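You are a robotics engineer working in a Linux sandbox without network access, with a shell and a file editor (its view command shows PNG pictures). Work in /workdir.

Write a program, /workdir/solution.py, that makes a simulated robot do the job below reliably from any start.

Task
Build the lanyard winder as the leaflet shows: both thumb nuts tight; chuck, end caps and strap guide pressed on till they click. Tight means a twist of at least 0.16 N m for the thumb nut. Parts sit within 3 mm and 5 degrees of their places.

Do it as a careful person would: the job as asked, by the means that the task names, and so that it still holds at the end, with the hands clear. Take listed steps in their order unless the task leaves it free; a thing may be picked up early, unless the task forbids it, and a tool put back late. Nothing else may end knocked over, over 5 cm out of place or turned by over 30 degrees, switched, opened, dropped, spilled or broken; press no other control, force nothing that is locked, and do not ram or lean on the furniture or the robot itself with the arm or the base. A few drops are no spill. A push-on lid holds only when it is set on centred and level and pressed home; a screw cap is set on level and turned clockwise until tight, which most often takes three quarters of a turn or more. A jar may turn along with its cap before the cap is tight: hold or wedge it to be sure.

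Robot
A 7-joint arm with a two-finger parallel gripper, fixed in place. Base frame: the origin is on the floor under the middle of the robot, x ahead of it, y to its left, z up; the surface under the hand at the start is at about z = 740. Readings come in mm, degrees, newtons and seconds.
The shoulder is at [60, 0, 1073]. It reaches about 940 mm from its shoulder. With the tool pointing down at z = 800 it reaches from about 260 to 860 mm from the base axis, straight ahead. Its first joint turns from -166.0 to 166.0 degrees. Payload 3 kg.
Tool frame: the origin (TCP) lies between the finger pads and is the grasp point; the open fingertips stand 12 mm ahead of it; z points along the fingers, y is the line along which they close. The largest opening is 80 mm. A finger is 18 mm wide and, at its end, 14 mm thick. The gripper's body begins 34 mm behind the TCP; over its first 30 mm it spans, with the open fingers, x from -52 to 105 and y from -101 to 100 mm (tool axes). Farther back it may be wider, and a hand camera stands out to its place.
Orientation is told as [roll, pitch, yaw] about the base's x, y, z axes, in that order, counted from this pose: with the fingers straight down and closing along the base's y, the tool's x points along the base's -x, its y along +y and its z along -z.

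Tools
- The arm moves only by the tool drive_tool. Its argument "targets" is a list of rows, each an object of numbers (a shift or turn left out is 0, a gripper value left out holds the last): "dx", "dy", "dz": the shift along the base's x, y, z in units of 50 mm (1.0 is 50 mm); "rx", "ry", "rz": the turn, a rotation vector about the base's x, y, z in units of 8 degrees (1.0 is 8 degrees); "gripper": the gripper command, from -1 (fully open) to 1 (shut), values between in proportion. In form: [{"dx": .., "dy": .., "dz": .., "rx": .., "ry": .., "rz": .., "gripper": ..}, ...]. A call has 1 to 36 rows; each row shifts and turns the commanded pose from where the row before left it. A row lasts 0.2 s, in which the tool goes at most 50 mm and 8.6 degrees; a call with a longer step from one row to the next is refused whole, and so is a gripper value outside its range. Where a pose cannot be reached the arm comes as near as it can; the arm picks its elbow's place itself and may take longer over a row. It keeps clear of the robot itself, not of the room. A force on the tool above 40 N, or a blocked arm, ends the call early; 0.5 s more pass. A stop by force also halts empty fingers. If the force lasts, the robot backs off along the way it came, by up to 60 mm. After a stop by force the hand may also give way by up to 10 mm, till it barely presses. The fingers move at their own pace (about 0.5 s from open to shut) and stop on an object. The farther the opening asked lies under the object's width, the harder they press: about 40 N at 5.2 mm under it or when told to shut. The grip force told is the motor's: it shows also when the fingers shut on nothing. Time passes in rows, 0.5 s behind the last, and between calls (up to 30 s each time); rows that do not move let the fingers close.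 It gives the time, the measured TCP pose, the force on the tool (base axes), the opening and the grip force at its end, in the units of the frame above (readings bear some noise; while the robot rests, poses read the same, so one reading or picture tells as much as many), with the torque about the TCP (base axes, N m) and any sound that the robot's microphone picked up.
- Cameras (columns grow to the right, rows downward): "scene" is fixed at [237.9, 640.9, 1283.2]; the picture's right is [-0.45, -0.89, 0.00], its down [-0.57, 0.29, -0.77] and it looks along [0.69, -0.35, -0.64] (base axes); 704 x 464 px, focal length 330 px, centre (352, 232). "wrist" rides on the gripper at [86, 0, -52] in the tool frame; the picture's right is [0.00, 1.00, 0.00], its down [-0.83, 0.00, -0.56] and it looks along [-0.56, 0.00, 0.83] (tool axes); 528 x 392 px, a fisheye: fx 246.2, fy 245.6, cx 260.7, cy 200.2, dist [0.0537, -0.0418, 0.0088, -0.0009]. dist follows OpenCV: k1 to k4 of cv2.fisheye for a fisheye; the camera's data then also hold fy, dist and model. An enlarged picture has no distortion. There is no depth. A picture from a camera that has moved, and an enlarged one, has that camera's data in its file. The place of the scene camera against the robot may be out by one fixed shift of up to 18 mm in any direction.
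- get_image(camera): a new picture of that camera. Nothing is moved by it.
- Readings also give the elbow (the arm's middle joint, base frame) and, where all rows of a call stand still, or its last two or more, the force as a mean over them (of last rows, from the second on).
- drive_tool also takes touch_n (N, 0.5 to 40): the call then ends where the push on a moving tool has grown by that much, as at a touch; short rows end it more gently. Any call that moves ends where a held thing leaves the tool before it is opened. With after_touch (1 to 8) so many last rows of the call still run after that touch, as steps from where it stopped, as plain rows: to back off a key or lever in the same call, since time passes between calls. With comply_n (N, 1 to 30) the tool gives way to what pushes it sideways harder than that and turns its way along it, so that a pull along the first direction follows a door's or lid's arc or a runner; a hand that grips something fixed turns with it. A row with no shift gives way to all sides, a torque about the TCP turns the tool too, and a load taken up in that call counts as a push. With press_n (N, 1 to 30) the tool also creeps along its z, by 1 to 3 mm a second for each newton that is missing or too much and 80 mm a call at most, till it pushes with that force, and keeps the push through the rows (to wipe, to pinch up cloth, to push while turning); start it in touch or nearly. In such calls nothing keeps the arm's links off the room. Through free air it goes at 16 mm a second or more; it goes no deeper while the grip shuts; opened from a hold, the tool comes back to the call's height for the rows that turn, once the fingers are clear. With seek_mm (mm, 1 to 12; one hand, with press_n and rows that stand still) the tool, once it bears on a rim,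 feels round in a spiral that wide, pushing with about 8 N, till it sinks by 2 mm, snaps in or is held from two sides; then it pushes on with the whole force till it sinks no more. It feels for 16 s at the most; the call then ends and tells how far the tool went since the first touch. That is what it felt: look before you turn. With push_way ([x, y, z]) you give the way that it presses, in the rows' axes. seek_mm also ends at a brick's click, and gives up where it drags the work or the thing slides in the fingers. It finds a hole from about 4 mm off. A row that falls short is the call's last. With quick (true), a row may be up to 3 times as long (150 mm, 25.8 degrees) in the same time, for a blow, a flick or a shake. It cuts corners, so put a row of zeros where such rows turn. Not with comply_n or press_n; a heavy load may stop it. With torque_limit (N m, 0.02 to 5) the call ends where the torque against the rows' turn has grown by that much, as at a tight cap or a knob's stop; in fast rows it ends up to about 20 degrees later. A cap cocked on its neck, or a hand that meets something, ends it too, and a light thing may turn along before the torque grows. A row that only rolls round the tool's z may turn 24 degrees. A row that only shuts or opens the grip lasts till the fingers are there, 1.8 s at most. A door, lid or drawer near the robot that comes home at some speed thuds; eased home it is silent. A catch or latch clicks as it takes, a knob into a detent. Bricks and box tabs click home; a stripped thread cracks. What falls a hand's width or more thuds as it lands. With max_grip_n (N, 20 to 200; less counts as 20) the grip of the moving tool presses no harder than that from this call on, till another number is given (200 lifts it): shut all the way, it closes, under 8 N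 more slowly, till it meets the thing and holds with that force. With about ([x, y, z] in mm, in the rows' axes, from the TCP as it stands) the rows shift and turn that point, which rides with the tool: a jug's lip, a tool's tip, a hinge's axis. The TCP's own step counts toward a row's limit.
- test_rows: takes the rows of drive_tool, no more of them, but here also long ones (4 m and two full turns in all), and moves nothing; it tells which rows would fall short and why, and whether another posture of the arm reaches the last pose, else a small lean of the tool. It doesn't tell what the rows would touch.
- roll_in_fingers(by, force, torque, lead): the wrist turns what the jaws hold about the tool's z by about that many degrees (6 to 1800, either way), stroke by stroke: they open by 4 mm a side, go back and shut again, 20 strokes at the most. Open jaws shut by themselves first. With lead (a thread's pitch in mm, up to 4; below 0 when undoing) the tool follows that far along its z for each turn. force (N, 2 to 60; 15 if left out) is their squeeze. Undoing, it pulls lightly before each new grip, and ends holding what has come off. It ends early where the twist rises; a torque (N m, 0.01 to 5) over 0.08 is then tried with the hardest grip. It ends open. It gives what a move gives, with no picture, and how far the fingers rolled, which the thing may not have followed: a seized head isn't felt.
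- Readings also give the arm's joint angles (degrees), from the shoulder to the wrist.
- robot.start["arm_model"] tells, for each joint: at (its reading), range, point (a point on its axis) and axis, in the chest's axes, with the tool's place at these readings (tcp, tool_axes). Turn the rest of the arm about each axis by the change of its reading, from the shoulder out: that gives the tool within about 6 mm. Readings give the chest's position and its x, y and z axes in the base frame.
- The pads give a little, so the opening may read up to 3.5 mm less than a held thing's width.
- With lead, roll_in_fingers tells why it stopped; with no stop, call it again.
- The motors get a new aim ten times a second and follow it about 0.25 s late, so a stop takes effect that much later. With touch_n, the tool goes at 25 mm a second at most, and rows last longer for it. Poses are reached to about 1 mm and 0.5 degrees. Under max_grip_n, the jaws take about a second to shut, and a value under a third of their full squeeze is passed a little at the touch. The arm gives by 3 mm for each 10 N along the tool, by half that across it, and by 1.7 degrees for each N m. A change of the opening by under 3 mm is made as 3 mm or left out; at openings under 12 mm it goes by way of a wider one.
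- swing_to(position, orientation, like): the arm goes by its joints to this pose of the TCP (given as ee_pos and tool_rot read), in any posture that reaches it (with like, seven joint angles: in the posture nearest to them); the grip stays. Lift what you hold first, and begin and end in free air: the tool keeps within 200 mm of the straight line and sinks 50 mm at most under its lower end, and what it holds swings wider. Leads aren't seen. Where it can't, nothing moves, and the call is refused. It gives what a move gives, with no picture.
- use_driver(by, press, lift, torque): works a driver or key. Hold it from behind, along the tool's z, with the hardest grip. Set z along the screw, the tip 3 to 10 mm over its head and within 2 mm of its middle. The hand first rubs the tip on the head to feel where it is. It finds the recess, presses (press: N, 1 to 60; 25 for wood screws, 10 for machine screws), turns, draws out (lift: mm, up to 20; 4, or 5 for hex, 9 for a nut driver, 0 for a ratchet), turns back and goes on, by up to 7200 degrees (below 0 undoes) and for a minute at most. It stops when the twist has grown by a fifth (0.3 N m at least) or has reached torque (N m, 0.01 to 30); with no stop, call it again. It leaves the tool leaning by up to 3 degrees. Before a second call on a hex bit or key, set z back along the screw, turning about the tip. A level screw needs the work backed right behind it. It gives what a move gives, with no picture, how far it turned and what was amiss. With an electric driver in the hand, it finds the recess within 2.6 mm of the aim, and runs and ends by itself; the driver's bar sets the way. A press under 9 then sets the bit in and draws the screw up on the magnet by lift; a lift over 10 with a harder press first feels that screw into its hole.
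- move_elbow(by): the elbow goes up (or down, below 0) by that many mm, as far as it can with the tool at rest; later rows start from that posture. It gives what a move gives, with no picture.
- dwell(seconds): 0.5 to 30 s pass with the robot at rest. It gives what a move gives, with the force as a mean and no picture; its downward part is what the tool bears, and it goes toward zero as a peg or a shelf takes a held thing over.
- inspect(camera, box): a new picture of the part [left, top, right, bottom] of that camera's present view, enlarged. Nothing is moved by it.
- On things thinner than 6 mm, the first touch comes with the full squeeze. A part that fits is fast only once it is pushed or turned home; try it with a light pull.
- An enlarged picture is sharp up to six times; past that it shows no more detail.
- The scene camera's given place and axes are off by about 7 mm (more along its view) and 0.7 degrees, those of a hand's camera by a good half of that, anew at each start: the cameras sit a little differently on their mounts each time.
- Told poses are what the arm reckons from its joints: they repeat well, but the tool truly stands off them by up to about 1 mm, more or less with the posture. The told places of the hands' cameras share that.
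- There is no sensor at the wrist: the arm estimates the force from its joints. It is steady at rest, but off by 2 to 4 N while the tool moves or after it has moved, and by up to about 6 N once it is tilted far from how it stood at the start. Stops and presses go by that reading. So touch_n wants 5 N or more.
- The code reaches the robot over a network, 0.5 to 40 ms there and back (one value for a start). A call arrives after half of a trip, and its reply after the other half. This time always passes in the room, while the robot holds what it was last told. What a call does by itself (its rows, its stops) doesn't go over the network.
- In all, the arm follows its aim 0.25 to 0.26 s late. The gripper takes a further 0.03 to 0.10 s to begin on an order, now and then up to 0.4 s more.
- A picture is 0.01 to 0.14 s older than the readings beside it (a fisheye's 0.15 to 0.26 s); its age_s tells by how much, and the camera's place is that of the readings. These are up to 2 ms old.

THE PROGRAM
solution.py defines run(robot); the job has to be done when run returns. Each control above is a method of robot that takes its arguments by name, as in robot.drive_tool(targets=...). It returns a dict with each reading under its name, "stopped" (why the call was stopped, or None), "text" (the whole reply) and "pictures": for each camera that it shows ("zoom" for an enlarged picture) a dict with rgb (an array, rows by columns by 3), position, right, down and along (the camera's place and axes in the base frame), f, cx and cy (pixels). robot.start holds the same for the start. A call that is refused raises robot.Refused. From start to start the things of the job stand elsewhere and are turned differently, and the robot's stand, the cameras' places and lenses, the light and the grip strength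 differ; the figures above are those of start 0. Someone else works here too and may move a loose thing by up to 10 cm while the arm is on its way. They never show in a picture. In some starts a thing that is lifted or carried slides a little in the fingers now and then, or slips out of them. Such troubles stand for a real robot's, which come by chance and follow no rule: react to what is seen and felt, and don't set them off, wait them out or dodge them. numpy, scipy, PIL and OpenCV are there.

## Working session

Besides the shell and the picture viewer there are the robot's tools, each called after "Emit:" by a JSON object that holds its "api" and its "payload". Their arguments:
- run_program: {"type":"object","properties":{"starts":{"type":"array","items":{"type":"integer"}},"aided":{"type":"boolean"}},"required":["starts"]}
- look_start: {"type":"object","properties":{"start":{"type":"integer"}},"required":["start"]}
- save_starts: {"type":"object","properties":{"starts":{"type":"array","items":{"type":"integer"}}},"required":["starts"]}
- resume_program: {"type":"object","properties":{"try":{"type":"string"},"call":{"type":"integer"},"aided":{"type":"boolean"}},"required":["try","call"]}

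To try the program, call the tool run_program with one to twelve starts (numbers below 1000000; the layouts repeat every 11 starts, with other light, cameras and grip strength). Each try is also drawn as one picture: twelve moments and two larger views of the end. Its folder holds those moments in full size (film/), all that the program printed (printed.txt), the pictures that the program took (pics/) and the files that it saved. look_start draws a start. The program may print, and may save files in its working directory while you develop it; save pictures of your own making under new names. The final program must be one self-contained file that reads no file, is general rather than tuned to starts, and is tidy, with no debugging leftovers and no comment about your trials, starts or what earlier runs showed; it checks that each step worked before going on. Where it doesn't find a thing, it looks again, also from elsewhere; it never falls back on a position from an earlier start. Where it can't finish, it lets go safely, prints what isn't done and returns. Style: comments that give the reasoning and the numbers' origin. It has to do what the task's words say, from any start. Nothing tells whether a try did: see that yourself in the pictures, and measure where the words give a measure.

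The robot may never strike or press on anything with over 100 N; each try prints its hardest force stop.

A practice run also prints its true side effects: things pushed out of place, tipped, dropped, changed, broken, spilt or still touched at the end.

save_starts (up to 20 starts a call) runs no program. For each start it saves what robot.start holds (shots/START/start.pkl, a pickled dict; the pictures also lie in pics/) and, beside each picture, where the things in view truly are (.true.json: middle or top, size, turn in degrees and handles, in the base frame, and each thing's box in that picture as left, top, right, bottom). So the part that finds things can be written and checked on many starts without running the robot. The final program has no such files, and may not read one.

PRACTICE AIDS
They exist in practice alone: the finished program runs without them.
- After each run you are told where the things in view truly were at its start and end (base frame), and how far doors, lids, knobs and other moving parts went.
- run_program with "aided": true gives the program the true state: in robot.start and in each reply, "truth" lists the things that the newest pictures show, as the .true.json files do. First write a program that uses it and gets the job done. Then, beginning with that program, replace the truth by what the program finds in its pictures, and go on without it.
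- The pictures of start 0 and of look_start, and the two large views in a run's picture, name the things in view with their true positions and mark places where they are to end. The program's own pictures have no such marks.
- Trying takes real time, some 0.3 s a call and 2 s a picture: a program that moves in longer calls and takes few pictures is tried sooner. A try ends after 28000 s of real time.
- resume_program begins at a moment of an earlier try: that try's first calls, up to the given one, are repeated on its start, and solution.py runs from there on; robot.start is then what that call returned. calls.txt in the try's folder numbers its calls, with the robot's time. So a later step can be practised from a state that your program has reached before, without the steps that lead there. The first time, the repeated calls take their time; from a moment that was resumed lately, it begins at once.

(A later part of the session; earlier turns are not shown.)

```bash
cd /workdir && ls && ls runs && wc -l src/*.py dev/*.py
```

```text
__pycache__
build.sh
dev
lg
pics
runs
shots
solution.py
src
start0
v
002_start1
003_start6
004_start6
005_start6
006_start7
007_start4
008_start11
008_start12
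008_start13
008_start14
008_start15
008_start16
008_start17
008_start18
008_start19
008_start20
008_start21
009_start11
010_start11
011_start11
012_start11
013_start11
014_start11
015_start11
016_start11
    81 src/10_head.py
   192 src/20_shapes.py
   176 src/30_vision.py
   158 src/40_scene.py
   197 src/50_finding.py
   119 src/60_arm.py
   316 src/70_plans.py
   467 src/80_job.py
    11 dev/c1.py
    13 dev/c2.py
    23 dev/c3.py
    15 dev/e1.py
    15 dev/e2.py
    22 dev/e3.py
    18 dev/e4.py
    33 dev/e5.py
    42 dev/e6.py
   147 dev/h.py
    44 dev/lib.py
    25 dev/m1.py
    21 dev/m1b.py
    16 dev/m2.py
    36 dev/m3.py
    96 dev/meas.py
    13 dev/mont.py
    20 dev/r1.py
    23 dev/r2.py
    17 dev/r3.py
    21 dev/r4.py
    16 dev/r5.py
    23 dev/r6.py
    23 dev/r7.py
     6 dev/r8.py
     9 dev/sv.py
    21 dev/t1.py
    17 dev/t2.py
    20 dev/t3.py
    21 dev/t4.py
    19 dev/t5.py
    20 dev/t6.py
    32 dev/t7.py
    37 dev/t7b.py
    14 dev/t8.py
    62 dev/xlib.py
  2717 total
```

```bash
cd /workdir && cat src/10_head.py src/20_shapes.py src/30_vision.py
```

```text
"""Builds the lanyard winder as its leaflet shows."""
import itertools
import math

import cv2
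import numpy as np
from scipy.ndimage import map_coordinates
from scipy.spatial.distance import cdist
from scipy.spatial.transform import Rotation

TABLE = 740.0

# ---------------------------------------------------------------- poses
# A pose is a 4 x 4 matrix, in mm. Angles are in degrees throughout.


def shift(x=0.0, y=0.0, z=0.0):
    pose = np.eye(4)
    pose[:3, 3] = x, y, z
    return pose


def turn(x=0.0, y=0.0, z=0.0):
    """The pose that turns by this rotation vector."""
    pose = np.eye(4)
    pose[:3, :3] = cv2.Rodrigues(np.radians([x, y, z]).astype(float))[0]
    return pose


def inverse(pose):
    out = np.eye(4)
    out[:3, :3] = pose[:3, :3].T
    out[:3, 3] = -pose[:3, :3].T @ pose[:3, 3]
    return out


def apply(pose, points):
    return np.asarray(points, float) @ pose[:3, :3].T + pose[:3, 3]


def rotation_vector(pose):
    return Rotation.from_matrix(pose[:3, :3]).as_rotvec(degrees=True)


def difference(start, goal):
    """The shift and the rotation vector, in base axes, that lead from one pose to another."""
    return goal[:3, 3] - start[:3, 3], rotation_vector(goal @ inverse(start))


def between(start, goal, share):
    step, spin = difference(start, goal)
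    pose = turn(*spin * share) @ start
    pose[:3, 3] = start[:3, 3] + step * share
    return pose


def moved_to(pose, point):
    out = pose.copy()
    out[:3, 3] = point
    return out


def heading(vector):
    return math.degrees(math.atan2(vector[1], vector[0]))


def wrap(angle, period=360.0):
    return (angle + period / 2) % period - period / 2


def tilt_of(pose):
    return math.degrees(math.acos(np.clip(pose[2, 2], -1, 1)))


DOWN = np.diag([-1.0, 1.0, -1.0, 1.0])


def tool_pose(point, yaw, lean=0.0):
    """Fingers down at yaw, then leant about their closing line; a lean above 0 lifts the camera."""
    return shift(*point) @ turn(z=yaw) @ turn(y=lean) @ DOWN


# ---------------------------------------------------------------- shapes
# All sizes were measured on enlarged pictures of the kit, from several sides.


def line(a, b, spacing):
    """Points along a straight edge and its direction at each."""
    length = np.linalg.norm(b - a)
    count = int(np.clip(length / spacing, 2, 40))
    return a + np.outer((np.arange(count) + 0.5) / count, b - a), np.tile((b - a) / length, (count, 1))


class Solid:
    """A turned body, or with `longer` a block, given by (height, radius or half width) pairs.

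    `longer` is how much more a block's half length along y is than its half width. `mouth` is the
    radius of a hole in the top face and `socket` that of one in the bottom face. The rims at the
    `soft` entries are too rounded or hidden to be looked for.
    """

    def __init__(self, profile, at=(0, 0), longer=None, mouth=0.0, socket=0.0, soft=()):
        self.z, self.r = np.array(profile, float).T
        self.at = np.array([at[0], at[1], 0.0])
        self.longer, self.mouth, self.socket, self.soft = longer, mouth, socket, soft

    def across(self, points):
        x, y = points[..., 0] - self.at[0], points[..., 1] - self.at[1]
        if self.longer is None:
            return np.hypot(x, y)
        return np.maximum(abs(x), abs(y) - self.longer)

    def contains(self, points, skin=0.15):
        z = points[..., 2]
        radius = np.interp(z, self.z + np.arange(len(self.z)) * 1e-6, self.r)
        return (z > self.z[0] + skin) & (z < self.z[-1] - skin) & (self.across(points) < radius - skin)

    def rim(self, z, r, count):
        if self.longer is None:
            a = np.arange(count) * 2 * np.pi / count
            return np.c_[r * np.cos(a), r * np.sin(a), np.full(count, z)] + self.at
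        return np.array([[i * r, j * (r + self.longer), z] for i, j in ((1, 1), (-1, 1), (-1, -1), (1, -1))]) + self.at

    def hull(self):
        return np.vstack([self.rim(z, r, 24) for z, r in zip(self.z, self.r)])

    def cloud(self):
        """Points on its surface, at most 10 mm apart, to keep the hand away from."""
        levels = [(z, r) for z, r in zip(self.z, self.r)]
        levels += [(z, np.interp(z, self.z, self.r)) for z in np.arange(self.z[0] + 10, self.z[-1] - 4, 10)]
        rims = [self.rim(z, r, int(8 + r)) for z, r in levels]
        if self.longer is not None:
            rims += [line(rim[j - 1], rim[j], 8)[0] for rim in rims for j in range(4)]
        return np.vstack(rims)

    def edges(self, eye, spacing):
        """Points and directions along the rims and, as seen from `eye`, the flanks."""
        pieces = [(np.zeros((0, 3)), np.zeros((0, 3)))]

        def circle(z, r):
            ring = self.rim(z, r, int(np.clip(6.3 * r / spacing, 12, 90)))
            return ring, np.cross([0, 0, 1 / r], ring - self.at)

        for i, (z, r) in enumerate(zip(self.z, self.r)):
            flank = i > 0 and z - self.z[i - 1] > 1.9 and r == self.r[i - 1]
            if self.longer is None:
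                if i not in self.soft:
                    pieces.append(circle(z, r))
                sight = eye - self.at
                if flank and np.hypot(*sight[:2]) > r:
                    spread = math.acos(r / np.hypot(*sight[:2]))
                    for a in math.atan2(sight[1], sight[0]) + np.array([-spread, spread]):
                        foot = self.at + [r * math.cos(a), r * math.sin(a), self.z[i - 1]]
                        pieces.append(line(foot, foot + [0, 0, z - self.z[i - 1]], spacing))
            else:
                corners = self.rim(z, r, 4)
                for j in range(4):
                    if i not in self.soft:
                        pieces.append(line(corners[j], corners[j - 1], spacing))
                    if flank:
                        pieces.append(line(corners[j], corners[j] - [0, 0, z - self.z[i - 1]], spacing))
        pieces += [circle(z, r) for z, r in ((self.z[-1], self.mouth), (self.z[0], self.socket)) if r]
        return np.vstack([p[0] for p in pieces]), np.vstack([p[1] for p in pieces])


class Lines:
    """Straight edges, given by their ends, that hide nothing."""

    def __init__(self, ends):
        self.ends = np.array(ends, float)
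        self.at = self.ends.mean((0, 1))

    def contains(self, points):
        return np.zeros(points.shape[:-1], bool)

    def edges(self, eye, spacing):
        pieces = [line(a, b, spacing) for a, b in self.ends]
        return np.vstack([p[0] for p in pieces]), np.vstack([p[1] for p in pieces])


class Teeth(Lines):
    """A gear's teeth, 10 mm high, the first along x. Each has a ridge, eaves 3 mm lower and a narrow tip."""

    def __init__(self, count, root, tip):
        tooth = np.array([[(root, 0, 10), (tip, 0, 10)], [(tip, 0, 1), (tip, 0, 9)],
                          [(root, 2.3, 7), (tip, 0.6, 8)], [(root, -2.3, 7), (tip, -0.6, 8)]])
        super().__init__(np.vstack([apply(turn(z=360 * k / count), tooth) for k in range(count)]))
        self.count = count

    def hull(self):
        return self.ends[1::4].reshape(-1, 3)

    def cloud(self):
        return self.ends[:, 1]


# The base plate's frame: x along it from the crank's end, y toward the leaflet, z up from the table.
PLATE_HALF = (174.5, 64.5)
PLATE_TOP = 14.0
GEAR_POSTS = [(-110.4, 0.0), (-31.8, 0.0), (13.9, 0.0)]
ROLLER_POSTS = [(77.0, -30.0), (101.0, 28.0), (125.0, -30.0)]
GUIDE_POST = (152.9, 28.0)
PLATE = (
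    [Solid([(0, PLATE_HALF[0]), (PLATE_TOP, PLATE_HALF[0])], longer=PLATE_HALF[1] - PLATE_HALF[0], soft=(0,))]
    + [Solid([(14, 6), (48.3, 6), (49.5, 4), (60.8, 4), (61.8, 3)], at, soft=(0, 2, 3)) for at in GEAR_POSTS[:2]]
    + [Solid([(14, 6), (47, 6), (49, 4)], GEAR_POSTS[2], soft=(0,))]
    + [Solid([(14, 7), (71.5, 7), (72, 4), (108.8, 4), (110, 2.85)], at, soft=(0, 2)) for at in ROLLER_POSTS]
    + [Solid([(14, 7.8), (60, 7.8), (60, 5), (67.8, 5), (70, 3.6)], GUIDE_POST, longer=0, soft=(0,))])

PLATE_CLOUD = np.vstack([solid.cloud() for solid in PLATE[1:]] + [
    [(x, y, PLATE_TOP) for x in np.linspace(-175, 175, 36) for y in np.linspace(-65, 65, 14)]])

# The leaflet's frame: x along its lower edge from the middle, y toward its back. It is 420 x 300 mm,
# leans back by 28.6 degrees on a foot as deep as it leans, and is ruled into 4 x 3 fields.
LEAFLET_FACE = shift(z=2) @ turn(x=-28.6)
LEAFLET_RULES = Lines(apply(
    LEAFLET_FACE, [[(x, 0, 6), (x, 0, 270)] for x in (-210, -202, -101, 0, 101, 202, 210)]
    + [[(-202, 0, z), (202, 0, z)] for z in (-1, 7, 95, 183, 271)]))
LEAFLET_CLOUD = np.vstack([
    apply(LEAFLET_FACE, [(x, 3, z) for x in np.linspace(-208, 208, 43) for z in np.linspace(0, 300, 31)]),
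    [(x, y, -1) for x in (-208, 208) for y in np.linspace(5, 165, 17)]])
TABLE_END = Lines([[(0, -280, 0), (0, 0, 0)], [(0, 0, 0), (0, 280, 0)]])


class Kind:
    """A kind of part. Its frame has z up along its axis from its foot, as it sits on the winder.

    `tint` is its colour against the table's (see `Sighting`) and `light` the range of its top's
    lightness. `period` is the turn about z after which it looks the same (0 if round), `lying` the
    tilt at which it rests on its side; `either_way` tells that it has no top and bottom.
    """

    def __init__(self, name, solids, tint, light=(-9, 9), teeth=None, period=0.0, lying=90.0, either_way=False):
        self.name, self.solids, self.teeth, self.tint, self.light = name, solids, teeth, np.array(tint), light
        self.period, self.lying, self.either_way = period, lying, either_way
        self.shapes = solids + [teeth] * bool(teeth)
        self.hulls = [shape.hull() for shape in self.shapes]
        self.cloud = np.vstack([shape.cloud() for shape in self.shapes])
        self.hull = np.vstack(self.hulls)
        self.height = self.hull[:, 2].max()
        self.radius = np.hypot(*self.hull[:, :2].T).max()
        self.middle = np.array([0, 0, self.height / 2])

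    def resting(self, place, yaw, tilt=0.0):
        """Its pose with its middle straight over `place`, a point of the surface that bears it."""
        pose = turn(z=yaw) @ turn(y=tilt) @ shift(*-self.middle)
        return shift(*place) @ shift(z=-apply(pose, self.hull)[:, 2].min()) @ pose


def wheel(root, *spigot):
    return Solid([(0, root), (10, root), (10, 12.9), (24, 12.9), *spigot], mouth=6.3, socket=6.3, soft=(0,))


GREY = (-0.085, 0.17)
HANDLE = Solid([(10, 4.8), (17, 4.8), (20, 6.2), (48, 6.2), (50, 4.2)], (-43, 0), soft=(1, 2, 3))
BUSH = Kind('brass bush', [Solid([(0, 10.85), (11, 10.85)], mouth=7.0, socket=7.0)], (0.11, -0.55), either_way=True)
CRANK = Kind('crank wheel', [wheel(50.2), HANDLE], (0.45, -0.34), teeth=Teeth(36, 50.2, 56.5), period=360, lying=None)
WHITE = Kind('white gear', [wheel(20.3)], (-0.065, 0.12), (0.0, 9), Teeth(16, 20.3, 26.5), 360 / 16, lying=134)
BLUE = Kind('blue gear', [wheel(17.4, (24, 8.8), (32, 8.8))], (-0.37, 0.56), teeth=Teeth(14, 17.4, 23.5),
            period=360 / 14, lying=124)
NUT = Kind('thumb nut', [Solid([(0, 11), (3, 11), (3, 14.6), (14.6, 14.6), (15, 14.2)], mouth=5.1, socket=5.1,
                               soft=(1, 4))], GREY, (-9, -0.35))
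CHUCK = Kind('chuck', [Solid([(0, 13), (21, 13)], socket=9.5), Solid([(21, 6.1), (42, 6.1)], longer=28.7)],
             (0.08, -0.95), period=180, lying=108)
ROLLER = Kind('roller', [Solid([(0, 13.5), (2.5, 13.5), (2.5, 11), (25.5, 11), (25.5, 13.5), (28, 13.5)],
                               mouth=5.2, socket=5.2)], GREY, (-0.4, 0.2), either_way=True)
CAP = Kind('end cap', [Solid([(0, 8), (12, 8), (14, 6)], socket=4.8)], (0.66, 0.04))
GUIDE = Kind('strap guide', [Solid([(0, 10), (15, 10)], longer=0)] + [
    Solid([(15, 3.4), (42, 3.4)], (6.2 * i, 6.2 * j), longer=0, soft=(0,)) for i in (-1, 1) for j in (-1, 1)],
    (-0.71, 0.17), period=90)
KINDS = [CRANK, CHUCK, WHITE, BLUE, GUIDE, ROLLER, NUT, BUSH, CAP]



# ---------------------------------------------------------------- fitting shapes to pictures

# Where the readings put the hand's camera in the tool frame (columns: right, down, along).
TOLD_MOUNT = np.array([[0, -0.8271, -0.5621, 86.7], [1, 0, 0, 0], [0, -0.5621, 0.8271, -53.0], [0, 0, 0, 1]])


class View:
    """One picture of the hand's camera, with the tool's pose at that moment."""

    def __init__(self, picture, mount, opening):
        axes = np.array([picture['right'], picture['down'], picture['along']], float).T
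        told = shift(*picture['position'])
        told[:3, :3] = Rotation.from_matrix(axes).as_matrix()
        self.tool = told @ inverse(TOLD_MOUNT)
        self.camera = self.tool @ mount
        self.opening = opening
        self.rgb = picture['rgb']
        self.focal = np.array([picture['f'], picture.get('fy', picture['f'])])
        self.centre = np.array([picture['cx'], picture['cy']])
        self.fisheye = picture.get('dist') if picture.get('model') == 'fisheye' else None
        # The square root evens out the grain between light and dark areas.
        self.tone = cv2.GaussianBlur(np.sqrt(self.rgb.astype(np.float32) + 8) * 16, (0, 0), 0.8)
        self.fields = {}

    def pixels(self, local):
        """Where points given in the camera's frame appear."""
        if self.fisheye is None:
            return local[..., :2] / np.maximum(local[..., 2:], 1e-6) * self.focal + self.centre
        off = np.maximum(np.linalg.norm(local[..., :2], axis=-1, keepdims=True), 1e-9)
        angle = np.arctan2(off, local[..., 2:])
        bent = angle * (1 + sum(k * angle ** (2 * i + 2) for i, k in enumerate(self.fisheye)))
        return local[..., :2] / off * bent * self.focal + self.centre

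    def project(self, points):
        return self.pixels(apply(inverse(self.camera), points))

    def inside(self, pixels, border=4):
        return np.all((pixels > border) & (pixels < np.array(self.rgb.shape[1::-1]) - border), axis=-1)

    def edge_field(self, blur):
        """Each pixel's edge direction as a doubled angle; its length nears 1 on any clear edge."""
        if blur not in self.fields:
            gx, gy = (cv2.Sobel(self.tone, cv2.CV_32F, *d, scale=0.125) for d in ((1, 0), (0, 1)))
            xx, yy, xy = (gx * gx).sum(2), (gy * gy).sum(2), (gx * gy).sum(2)
            field = np.dstack([xx - yy, 2 * xy]) / (xx + yy + 6.0)[..., None]
            self.fields[blur] = cv2.GaussianBlur(field, (0, 0), blur) if blur else field
        return self.fields[blur]

    def find_edges(self, pixels, normals, reach):
        """For each pixel the nearest clear edge along its normal, and how far to trust it."""
        steps = np.arange(-reach - 1, reach + 1.01, 0.5)
        track = pixels[:, None] + normals[:, None] * steps[None, :, None] - 0.5
        tones = np.stack([map_coordinates(self.tone[..., c], [track[..., 1], track[..., 0]], order=1, mode='nearest')
                          for c in range(3)], -1)
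        slope = np.linalg.norm(tones[:, 2:] - tones[:, :-2], axis=2)
        mid, steps = slope[:, 1:-1], steps[2:-2]
        merit = np.minimum(mid, 12) * (mid >= slope[:, 2:]) * (mid >= slope[:, :-2]) * np.exp(-(steps / reach) ** 2)
        best, row = merit.argmax(1), np.arange(len(pixels))
        before, peak, after = (slope[row, best + k] for k in range(3))
        offset = steps[best] + np.clip(0.25 * (before - after) / np.minimum(before - 2 * peak + after, -1e-6), -1, 1)
        return pixels + normals * offset[:, None], np.minimum(peak / 8, 1) * (peak > 2.5) * (merit[row, best] > 0)


def finger_solids(opening):
    """The two fingers in the tool frame: pad and tip, then the part that widens toward the body."""
    return [Solid([(low, 9.5), (high, 9.5)], (0, side * (opening / 2 + inner + thick / 2)), longer=thick / 2 - 9.5)
            for side in (-1, 1) for low, high, inner, thick in ((-7, 12.2, 0, 15), (-20, -7, 8, 16), (-40, -20, 10, 18))]


class Outline:
    """The edges of a shape that a view shows, given the shape's pose and what may hide it."""

    def __init__(self, view, solids, pose, others=(), spacing=5.0):
        self.view = view
        eye = apply(inverse(pose), view.camera[:3, 3])
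        millimetres = np.linalg.norm(eye - solids[0].at) / view.focal[0]
        parts = [solid.edges(eye, spacing * millimetres) for solid in solids]
        points, ways = (np.vstack([part[k] for part in parts]) for k in (0, 1))
        keep = view.inside(view.project(apply(pose, points)))
        points, ways = points[keep], ways[keep]
        sight = eye - points
        length = np.linalg.norm(sight, axis=1, keepdims=True)
        reach = np.minimum(np.r_[np.geomspace(0.3, 12, 16), np.arange(15, 330, 4)], length)
        rays = points[:, None] + (sight / length)[:, None] * reach[..., None]
        seen = np.ones(len(points), bool)
        for group, place in [(solids, pose), (finger_solids(view.opening), view.tool), *others]:
            local = apply(inverse(place) @ pose, rays)
            for solid in group:
                seen[seen] = ~solid.contains(local[seen]).any(1)
        self.points, self.ways = points[seen], ways[seen]

    def trace(self, to_camera):
        """Pixels and normals of the edges under one pose in the camera's frame, or under many."""
        spin, place = np.swapaxes(to_camera[..., :3, :3], -1, -2), to_camera[..., None, :3, 3]
        pixels = self.view.pixels(self.points @ spin + place)
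        along = self.view.pixels((self.points + 0.1 * self.ways) @ spin + place) - pixels
        along /= np.linalg.norm(along, axis=-1, keepdims=True) + 1e-12
        return pixels, np.stack([-along[..., 1], along[..., 0]], -1)

    def agreement(self, poses, blur=0.0):
        """How well the picture's edges run along the shape's: about 0 by chance, 1 at best."""
        field, scores = self.view.edge_field(blur), []
        if not len(self.points):
            return np.zeros(len(poses))
        for first in range(0, len(poses), 500):
            pixels, normals = self.trace(inverse(self.view.camera) @ np.array(poses[first:first + 500]))
            u = np.clip(pixels[..., 0].astype(int), 0, field.shape[1] - 1)
            v = np.clip(pixels[..., 1].astype(int), 0, field.shape[0] - 1)
            nx, ny, found = normals[..., 0], normals[..., 1], field[v, u]
            scores.append(((found[..., 0] * (nx * nx - ny * ny) + found[..., 1] * 2 * nx * ny)
                           * self.view.inside(pixels, 1)).mean(1))
        return np.concatenate(scores)


def fit_edges(outlines_at, to_camera, spread, reaches):
    """Robust least squares of edge distances over some unknowns that start at 0.

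    `outlines_at(x)` gives the outlines and `to_camera(x)` their poses in their cameras' frames;
    `spread` is how far each unknown is expected to be from 0, `reaches` the search widths in pixels.
    """
    spread = np.array(spread, float)
    x = np.zeros(len(spread))
    for round_, reach in enumerate(reaches):
        if round_ % 3 == 0:
            outlines = outlines_at(x)
        found = []
        for outline, pose in zip(outlines, to_camera(x)):
            pixels, normals = outline.trace(pose)
            found.append((normals, *outline.view.find_edges(pixels, normals, reach)))

        def misses(values):
            return np.concatenate([((o.trace(pose)[0] - edge) * normals).sum(1)
                                   for o, pose, (normals, edge, _) in zip(outlines, to_camera(values), found)])

        miss, trust = misses(x), np.concatenate([f[2] for f in found])
        slopes = np.array([(misses(x + 0.01 * unit) - miss) / 0.01 for unit in np.eye(len(x))]).T
        step = np.zeros(len(x))
        for _ in range(6):
            # Neighbouring edge points err together, so each counts as 2 pixels uncertain.
            weight = trust / 4 / (1 + ((miss + slopes @ step) / (reach / 4)) ** 2)
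            step = -np.linalg.solve(slopes.T @ (slopes * weight[:, None]) + np.diag(spread ** -2),
                                    slopes.T @ (weight * miss) + x / spread ** 2)
        x = x + step
    return x


def nudged(pose, x, pivot=(0, 0, 0), axes=np.eye(4)):
    """A pose shifted by x[:3] and turned by x[3:] about its point `pivot`, both along `axes`."""
    frame = moved_to(axes, apply(pose, pivot))
    return frame @ shift(*x[:3]) @ turn(*x[3:]) @ inverse(frame) @ pose


def fit_pose(views, solids, pose, spread, others=(), pivot=(0, 0, 0), axes=np.eye(4), reaches=(8, 6, 4, 3, 2.5)):
    """The pose near `pose` at which the shape's edges lie on the pictures', and their agreement."""
    def at(x):
        return nudged(pose, x, pivot, axes)

    def outlines_at(x):
        return [Outline(view, solids, at(x), others) for view in views]

    best = fit_edges(outlines_at, lambda x: [inverse(view.camera) @ at(x) for view in views],
                     np.maximum(spread, 1e-4), reaches)
    return at(best), float(np.mean([o.agreement([at(best)])[0] for o in outlines_at(best)]))


def search_pose(view, solids, pose, ranges, others=(), pivot=(0, 0, 0), axes=np.eye(4), blur=2.0):
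    """The best pose on a grid, and its score; `ranges` gives (half width, step) for each unknown to search."""
    grids = [np.arange(-round(r[0] / r[1]), round(r[0] / r[1]) + 1) * r[1] if r else [0.0] for r in ranges]
    turned = np.array([nudged(pose, (0, 0, 0, *spin), pivot, axes) for spin in itertools.product(*grids[3:])])
    steps = np.array(list(itertools.product(*grids[:3]))) @ axes[:3, :3].T
    poses = np.repeat(turned, len(steps), 0)
    poses[:, :3, 3] += np.tile(steps, (len(turned), 1))
    scores = Outline(view, solids, pose, others, spacing=9.0).agreement(poses, blur)
    return poses[scores.argmax()], scores.max()
```

```bash
cd /workdir && cat src/40_scene.py src/50_finding.py
```

```text
# ---------------------------------------------------------------- the arm's body

# Link lengths read off robot.start['arm_model']: shoulder to elbow, elbow to wrist, the wrist's offset
# from the tool's axis and that point's height over the TCP. The forearm's axis passes 12.1 degrees
# outside the elbow.
UPPER_ARM, FOREARM, WRIST_OFFSET, TOOL_LENGTH, FOREARM_SKEW = 326.6, 392.8, 88.0, 207.0, math.radians(12.1)

# The hand as boxes (x, y and z ranges in the tool frame), from the sizes given and from pictures of it: its
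# body in three steps, the flange and the plug beside it, the block on its back, the camera and its bracket.
HAND = np.array([[(-21, 21), (-101, 101), (-60, -34)], [(-27, 27), (-103, 103), (-80, -60)],
                 [(-33, 33), (-104, 104), (-104, -80)], [(-46, 46), (-46, 46), (-160, -98)],
                 [(-24, 24), (40, 116), (-140, -70)], [(-52, -20), (-19, 19), (-78, -44)],
                 [(72, 110), (-18, 18), (-88, -48)], [(30, 92), (-8, 8), (-118, -70)]], float)


def unit(vectors):
    return vectors / np.maximum(np.linalg.norm(vectors, axis=-1, keepdims=True), 1e-9)


def dot(a, b):
    return (a * b).sum(-1)


class Posture:
    """How the arm stands, with its elbow up, for each of some tool poses."""

    def __init__(self, poses, shoulder):
        across, closing, way, tcp = (poses[:, :3, k] for k in range(4))
        up = np.array([0, 0, 1.0])
        knuckle = tcp - TOOL_LENGTH * way
        offset = unit(knuckle - shoulder - way * dot(knuckle - shoulder, way)[:, None])
        # The wrist's offset lies in one plane with the forearm, which in turn depends on the wrist.
        for _ in range(14):
            wrist = knuckle - WRIST_OFFSET * offset
            span = np.linalg.norm(wrist - shoulder, axis=1)
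            out = unit((wrist - shoulder) * [1, 1, 0])
            cosine = (FOREARM ** 2 + span ** 2 - UPPER_ARM ** 2) / (2 * FOREARM * span)
            slope = np.arcsin((shoulder[2] - wrist[:, 2]) / span) + np.arccos(np.clip(cosine, -1, 1))
            forearm = out * np.cos(slope + FOREARM_SKEW)[:, None] - up * np.sin(slope + FOREARM_SKEW)[:, None]
            offset = unit(offset + 0.7 * (forearm - way * dot(forearm, way)[:, None]))
        self.elbow = wrist - FOREARM * (out * np.cos(slope)[:, None] - up * np.sin(slope)[:, None])
        left, hinge = np.cross(up, out), np.cross(way, offset)
        self.last_joint = wrap(np.degrees(np.arctan2(dot(offset, closing), -dot(offset, across))) + 45) - 45
        bend = np.degrees(np.arctan2(dot(forearm, offset), dot(forearm, way)))
        roll = np.degrees(np.arccos(np.clip(dot(-hinge, left), -1, 1)))
        # With the wrist nearly straight, or rolled past its side, the arm's control flips the forearm over.
        self.easy = ((span < UPPER_ARM + FOREARM - 4) & (span > 260) & (bend > 14) & (bend < 160)
                     & (roll < 95) & (abs(self.last_joint + 45) < 154))
        self.strain = (abs(self.last_joint + 20) / 40 + roll / 30 + np.maximum(45 - bend, 0) / 5
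                       + np.maximum(span - 680, 0) / 7)
        # Balls round the wrist, the forearm (which bulges to the left) and the elbow.
        balls = [(knuckle + 35 * way, 56), (knuckle - 35 * way, 58), (wrist, 66), (wrist - 70 * hinge, 66),
                 (self.elbow + 60 * left, 85), (self.elbow - 60 * left, 85)]
        balls += [(wrist - 60 * hinge - 90 * forearm, 62), (wrist - 40 * hinge - 180 * forearm, 70),
                  (wrist - 270 * forearm, 75)]
        self.centres = np.stack([ball[0] for ball in balls], 1)
        self.radii = np.array([ball[1] for ball in balls], float)


def box_corners(boxes):
    return np.array([list(itertools.product(*box)) for box in boxes])


HAND_CORNERS = box_corners(HAND)


def hand_boxes(opening, narrowest=None):
    """The two pads, the rest of the fingers and the hand, for all openings from `narrowest` on."""
    inner, outer = (opening if narrowest is None else narrowest) / 2, opening / 2
    fingers = [[(-9, 9), sorted((side * (inner + back), side * (outer + thick))), heights]
               for heights, back, thick in (((-7, 12.2), 0, 14.5), ((-16, -7), 6, 21), ((-34, -16), 10, 28))
               for side in (-1, 1)]
    return np.concatenate([fingers, HAND])


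# ---------------------------------------------------------------- what stands where


class Part:
    def __init__(self, kind, pose, score=0.0):
        self.kind, self.score = kind, score
        self.put(pose)

    def put(self, pose):
        self.pose, self.middle, self.upright = pose, apply(pose, self.kind.middle), tilt_of(pose) < 20
        heights = apply(pose, self.kind.hull)[:, 2]
        self.bottom, self.top = heights.min(), heights.max()


class Scene:
    """What has been seen so far: the plate, the leaflet, the table's two ends and the parts."""

    def __init__(self, shoulder):
        self.shoulder = shoulder
        self.plate = self.leaflet = self.tint = None
        self.ends, self.mounted, self.loose = [], [], []

    @property
    def table(self):
        return self.plate[2, 3]

    def within_ends(self, points):
        """How far points are from the nearer end of the table."""
        return np.min([(end[:3, 3] - points) @ end[:3, 0] for end in self.ends], 0)

    def off_plate(self, points):
        return (abs(apply(inverse(self.plate), points)[..., :2]) - PLATE_HALF).max(-1)

    def surface_under(self, point):
        return np.array([point[0], point[1], self.table + PLATE_TOP * (self.off_plate(point) < 0)])

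    def screens(self, point, without=None):
        """The shapes near a point that may hide something there."""
        shapes = [(part.kind.solids, part.pose) for part in self.mounted + self.loose
                  if part is not without and np.linalg.norm(part.middle - point) < 100 + part.kind.radius]
        return shapes + [(PLATE, self.plate)] * bool(self.off_plate(point) < 120)

    def obstacles(self, without=None):
        """Points to keep clear of, and their thickness, leaving out the part or post that is aimed at."""
        clouds = [apply(self.plate, PLATE_CLOUD)]
        clouds += [apply(part.pose, part.kind.cloud) for part in self.mounted + self.loose if part is not without]
        points = np.vstack(clouds)
        if isinstance(without, tuple):
            points = points[np.linalg.norm(apply(inverse(self.plate), points)[:, :2] - without, axis=1) > 16]
        elif without is not None and without.kind is CRANK:
            points = np.vstack([points, apply(without.pose, HANDLE.cloud())])
        # The leaflet's points are 10 mm apart and 3 mm behind its face, and count as 5.5 mm thick.
        return (np.vstack([points, apply(self.leaflet, LEAFLET_CLOUD)]),
                np.r_[np.zeros(len(points)), np.full(len(LEAFLET_CLOUD), 5.5)])

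    def clearance(self, poses, boxes, without=None, enough=25.0):
        """For each tool pose the least gap that hand and arm leave, up to `enough`; -99 if it is awkward."""
        poses = np.asarray(poses)
        posture = Posture(poses, self.shoulder)
        points, thickness = self.obstacles(without)
        middles, halves = boxes.mean(2), np.ptp(boxes, axis=2) / 2
        corners = box_corners(boxes)
        low, high = boxes[..., 0].min(0) - enough - 10, boxes[..., 1].max(0) + enough + 10
        gaps = np.full(len(poses), -99.0)
        for i in np.flatnonzero(posture.easy):
            hand, balls = apply(poses[i], corners), posture.centres[i]
            # A wall may stand at either end of the table, and its foot is found to about 10 mm.
            # The pads' height over the table is set with each grasp, so they are left out here.
            gap = min(enough, hand[2:, :, 2].min() - self.table, self.within_ends(hand).min() - 10,
                      (np.minimum(balls[:, 2] - self.table, self.within_ends(balls) - 10) - posture.radii).min())
            if gap > 0:
                local = apply(inverse(poses[i]), points)
                near = np.all((local > low) & (local < high), 1)
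                if near.any():
                    beyond = np.maximum(abs(local[near, None] - middles) - halves, 0)
                    gap = min(gap, (np.sqrt(dot(beyond, beyond).min(1)) - thickness[near]).min())
                high_up = points[:, 2] > (balls[:, 2] - posture.radii).min() - enough
                if high_up.any():
                    gap = min(gap, (cdist(points[high_up], balls) - posture.radii - thickness[high_up, None]).min())
            gaps[i] = gap
        return gaps


# ---------------------------------------------------------------- finding things


def from_above(view, image, frame, xs, ys, z):
    """An image as it would look from straight above if all it shows lay at height z in `frame`."""
    x, y = np.meshgrid(xs, ys)
    pixels = view.project(apply(frame, np.dstack([x, y, np.full_like(x, z)]))).astype(np.float32) - 0.5
    return cv2.remap(image, pixels[..., 0], pixels[..., 1], cv2.INTER_LINEAR), view.inside(pixels)


def find_plate(view, table):
    """The plate's rough pose, as the green oblong of its size, and the share of it that is green."""
    xs, ys = np.arange(-200.0, 1100, 4), np.arange(-1000.0, 1000, 4)
    rgb, seen = from_above(view, view.rgb, np.eye(4), xs, ys, table + PLATE_TOP)
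    rgb = rgb.astype(np.float32) + 8
    green = np.log(rgb[..., 1] / rgb[..., 0])
    green = (green - np.median(green[seen & (rgb.sum(2) > 150)]) > 0.22) & seen & (rgb[..., 1] > 0.95 * rgb[..., 2])
    grid = np.dstack(np.meshgrid(np.arange(-224.0, 225, 4), np.arange(-224.0, 225, 4)))
    best = (-1.0,)
    for yaw in range(0, 180, 2):
        outside = (abs(grid @ turn(z=yaw)[:2, :2]) - PLATE_HALF).max(-1)
        body, border = outside < 0, (outside >= 0) & (outside < 25)
        match = cv2.filter2D(green.astype(np.float32), -1, np.float32(body / body.sum() - border / border.sum()),
                             borderType=cv2.BORDER_CONSTANT)
        row, column = np.unravel_index(match.argmax(), match.shape)
        best = max(best, (match[row, column], xs[column], ys[row], yaw))
    return shift(best[1], best[2], table) @ turn(z=best[3]), best[0]


def calibrate(views, plate):
    """The camera's true mount and the plate's pose, from views of the plate from several sides."""
    def mount_at(x):
        return TOLD_MOUNT @ shift(*x[:3]) @ turn(*x[3:6])

    def outlines_at(x):
        for view in views:
            view.camera = view.tool @ mount_at(x)
        return [Outline(view, PLATE, nudged(plate, x[6:])) for view in views]

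    # The camera is said to be off by some 4 mm, more along its view, and half a degree.
    x = fit_edges(outlines_at, lambda x: [inverse(view.tool @ mount_at(x)) @ nudged(plate, x[6:]) for view in views],
                  (4, 4, 7, 0.5, 0.5, 0.5, 5, 5, 3, 0.03, 0.03, 1), (14, 12, 9, 6, 4, 3, 2.5, 2.5))
    plate = nudged(plate, x[6:])
    return mount_at(x), plate, np.mean([outline.agreement([plate])[0] for outline in outlines_at(x)])


def silhouette(view, clouds):
    """The pixels that these clouds of points span, each cloud taken as convex."""
    mask = np.zeros(view.rgb.shape[:2], np.uint8)
    for cloud in clouds:
        local = apply(inverse(view.camera), cloud)
        local = local[local[:, 2] > 8]
        if len(local) > 2:
            cv2.fillConvexPoly(mask, cv2.convexHull(view.pixels(local).astype(np.int32)), 1)
    return mask > 0


def grown(mask, pixels):
    return cv2.dilate(mask.astype(np.uint8), np.ones((2 * pixels + 1,) * 2)) > 0


class Sighting:
    """The colours in an enlarged picture, and the loose parts that they point to."""

    def __init__(self, view, scene, held=None):
        self.view, self.scene, self.colours = view, scene, {}
        self.held = [(held.kind.solids, view.tool @ held.pose)] if held else []
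        columns, rows = np.meshgrid(*(np.arange(n) + 0.5 for n in view.rgb.shape[1::-1]))
        rays = np.dstack([(np.dstack([columns, rows]) - view.centre) / view.focal, np.ones_like(rows)])
        rays = rays @ view.camera[:3, :3].T
        self.ground = view.camera[:3, 3] + rays * ((scene.table - view.camera[2, 3])
                                                   / np.minimum(rays[..., 2], -1e-3))[..., None]
        shapes = [(finger_solids(view.opening), view.tool), (PLATE[1:], scene.plate), *self.held]
        shapes += [(part.kind.solids, part.pose) for part in scene.mounted]
        hidden = silhouette(view, [apply(pose, solid.hull()) for solids, pose in shapes for solid in solids]
                            + [apply(scene.leaflet, LEAFLET_CLOUD)])
        # The table is some 800 mm deep, with the plate in its middle.
        self.open = (~grown(hidden, 2) & (scene.within_ends(self.ground) > 5)
                     & (abs(apply(inverse(scene.plate), self.ground)[..., 1]) < 400))
        self.bare = self.open & (scene.off_plate(self.ground) > 16)
        # Ratios of red and blue to green, taken against the table's, withstand shadows and colour casts.
        logs = np.log(cv2.GaussianBlur(view.rgb.astype(np.float32), (0, 0), 1.2) + 8)
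        self.light, self.tints = logs.mean(2), logs[..., ::2] - logs[..., 1:2]
        if scene.tint is None or self.bare.mean() > 0.4:
            scene.tint = np.median(self.tints[self.bare], 0)
        self.tints = self.tints - scene.tint

    def coloured(self, kind):
        """The pixels that have this kind's hue, at anything from 0.45 to 1.9 times its strength."""
        if kind not in self.colours:
            strength = np.linalg.norm(kind.tint)
            along, aside = self.tints @ kind.tint / strength, self.tints @ [kind.tint[1], -kind.tint[0]] / strength
            # The plate's green is half way to the strap guide's.
            least = np.where(self.bare, 0.45, 0.8) if kind is GUIDE else 0.45
            self.colours[kind] = (along > least * strength) & (along < 1.9 * strength) & (abs(aside) < 0.03 + 0.25 * along)
        return self.colours[kind]

    def covered(self, kind, pose):
        return silhouette(self.view, [apply(pose, hull) for hull in kind.hulls])

    def colour_match(self, kind, pose):
        """How much better the kind's colour fills a part's outline than the ring round it; 0 if too light or dark."""
        shape = self.covered(kind, pose)
        filled = shape & self.open & self.coloured(kind)
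        if filled.sum() < 12 or (shape & self.open).sum() < 0.35 * shape.sum():
            return 0.0
        width = max(2, round(0.15 * math.sqrt(shape.sum())))
        ring = grown(shape, 3 * width) & ~grown(shape, width) & self.open
        table = self.light[ring & self.bare] if (ring & self.bare).sum() > 50 else self.light[self.bare]
        if table.size and not kind.light[0] < np.percentile(self.light[filled], 80) - np.median(table) < kind.light[1]:
            return 0.0
        return filled.sum() / (shape & self.open).sum() - (ring & self.coloured(kind)).sum() / (ring.sum() + 1)

    def shows(self, part):
        """Whether the part, if it is still there, must be seen."""
        inside = self.view.inside(self.view.project(apply(part.pose, part.kind.hull)), 6).all()
        return inside and self.open[self.covered(part.kind, part.pose)].mean() > 0.9

    def candidates(self, kind, taken):
        """The middles of the patches that have this kind's colour and about its size."""
        seen = self.ground[self.open]
        xs, ys = (np.arange(seen[:, k].min() - 20, seen[:, k].max() + 20, 1.5) for k in (0, 1))
        patches, _ = from_above(self.view, np.float32(self.coloured(kind) & self.open & ~taken), np.eye(4), xs, ys,
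                                self.scene.table + min(kind.height / 2, 12))
        size = 2 * round(kind.radius / 1.5) + 1
        fill = cv2.GaussianBlur(cv2.blur(patches, (size, size)), (0, 0), 2)
        fill -= cv2.blur(patches, (3 * size, 3 * size))
        peaks = np.argwhere((fill == cv2.dilate(fill, np.ones((size, size)))) & (fill > 0.16))
        peaks = sorted(peaks, key=lambda peak: -fill[tuple(peak)])[:8]
        return [np.array([xs[column], ys[row], 0.0]) for row, column in peaks]

    def identify(self, kind, point):
        """The likeliest way in which a part of this kind rests near a point, or None."""
        place = self.scene.surface_under(point)
        others = self.held + [(PLATE, self.scene.plate)] * bool(self.scene.off_plate(point) < 120)
        best = None
        for tilt in [t for t in (0, kind.lying, 180)[:3 - kind.either_way] if t is not None]:
            if tilt == kind.lying:
                period = 360 / (1 + kind.either_way)
            else:
                period = 0 if kind.teeth else kind.period
            poses = [kind.resting(place, yaw, tilt) for yaw in np.arange(0, period or 1, 30)]
            pose, edges = locate(self.view, kind, poses, 6 + 0.2 * kind.radius, 15 * bool(period), others)
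            colour = self.colour_match(kind, pose)
            # An unusual attitude has to fit clearly better; a gear on its head shows few edges to be judged by.
            usual = kind.lying if kind in (CHUCK, GUIDE) else 0
            score = edges + 0.5 * colour - (0.08 + 0.15 * (tilt == 180 and bool(kind.teeth))) * (tilt != usual)
            if edges > 0.35 and colour > 0.05 and score > (best.score if best else 0.75):
                best = Part(kind, pose, score)
            if best and best.score > 1.15:
                break
        return best

    def parts(self):
        """All loose parts in the picture; the larger kinds claim their pixels first."""
        found, taken = [], np.zeros_like(self.open)
        for kind in KINDS if self.open.any() else []:
            points = self.candidates(kind, taken)
            # A glint can rob brass of its colour, so the places where parts were last seen are tried too.
            points += [part.middle for part in self.scene.loose if part.kind is kind and self.shows(part)
                       and all(math.dist(part.middle[:2], point[:2]) > 6 for point in points)]
            for point in points:
                part = self.identify(kind, point)
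                if part is None:
                    continue
                rivals = [other for other in found if np.linalg.norm(other.middle - part.middle) < 15]
                if all(other.score < part.score for other in rivals):
                    found = [other for other in found if other not in rivals] + [part]
                    if part.score > 1.1 or kind is CRANK:
                        taken |= grown(self.covered(kind, part.pose), 2)
        return found


def spin_gear(view, kind, pose, others):
    """A gear's pose turned about its axis till the crank's handle, and then the teeth, fit the picture."""
    others = [(kind.solids[:1], pose), *others]
    if kind is CRANK:
        pose = max((search_pose(view, [HANDLE], pose @ turn(z=yaw), [None] * 5 + [(15, 1)], others, axes=pose, blur=1)
                    for yaw in range(0, 360, 30)), key=lambda trial: trial[1])[0]
    pitch = 360 / kind.teeth.count
    return search_pose(view, [kind.teeth], pose, [None] * 5 + [(pitch / 2, pitch / 40)], others, axes=pose, blur=1)[0]


def locate(view, kind, poses, slack, swing, others):
    """A resting part's pose within `slack` mm and `swing` degrees of one of some poses, and its agreement."""
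    solids = kind.solids[:1] if kind.teeth else kind.solids
    pixel = np.linalg.norm(view.camera[:3, 3] - poses[0][:3, 3]) / view.focal[0]
    step = max(2 * pixel, slack / 7)
    turns = (swing, min(np.degrees(step / kind.radius), swing / 3)) if swing else None
    trials = [search_pose(view, solids, pose, [(slack, step), (slack, step), None, None, None, turns],
                          others, kind.middle, blur=round(0.6 * step / pixel)) for pose in poses]
    pose = max(trials, key=lambda trial: trial[1])[0]
    pose, edges = fit_pose([view], solids, pose, (3, 3, 0.4, 0, 0, 5 * bool(swing)), others, kind.middle,
                           reaches=np.geomspace(max(1.5 * step / pixel, 4), 2.5, 5))
    return (spin_gear(view, kind, pose, others) if kind.teeth else pose), edges
```

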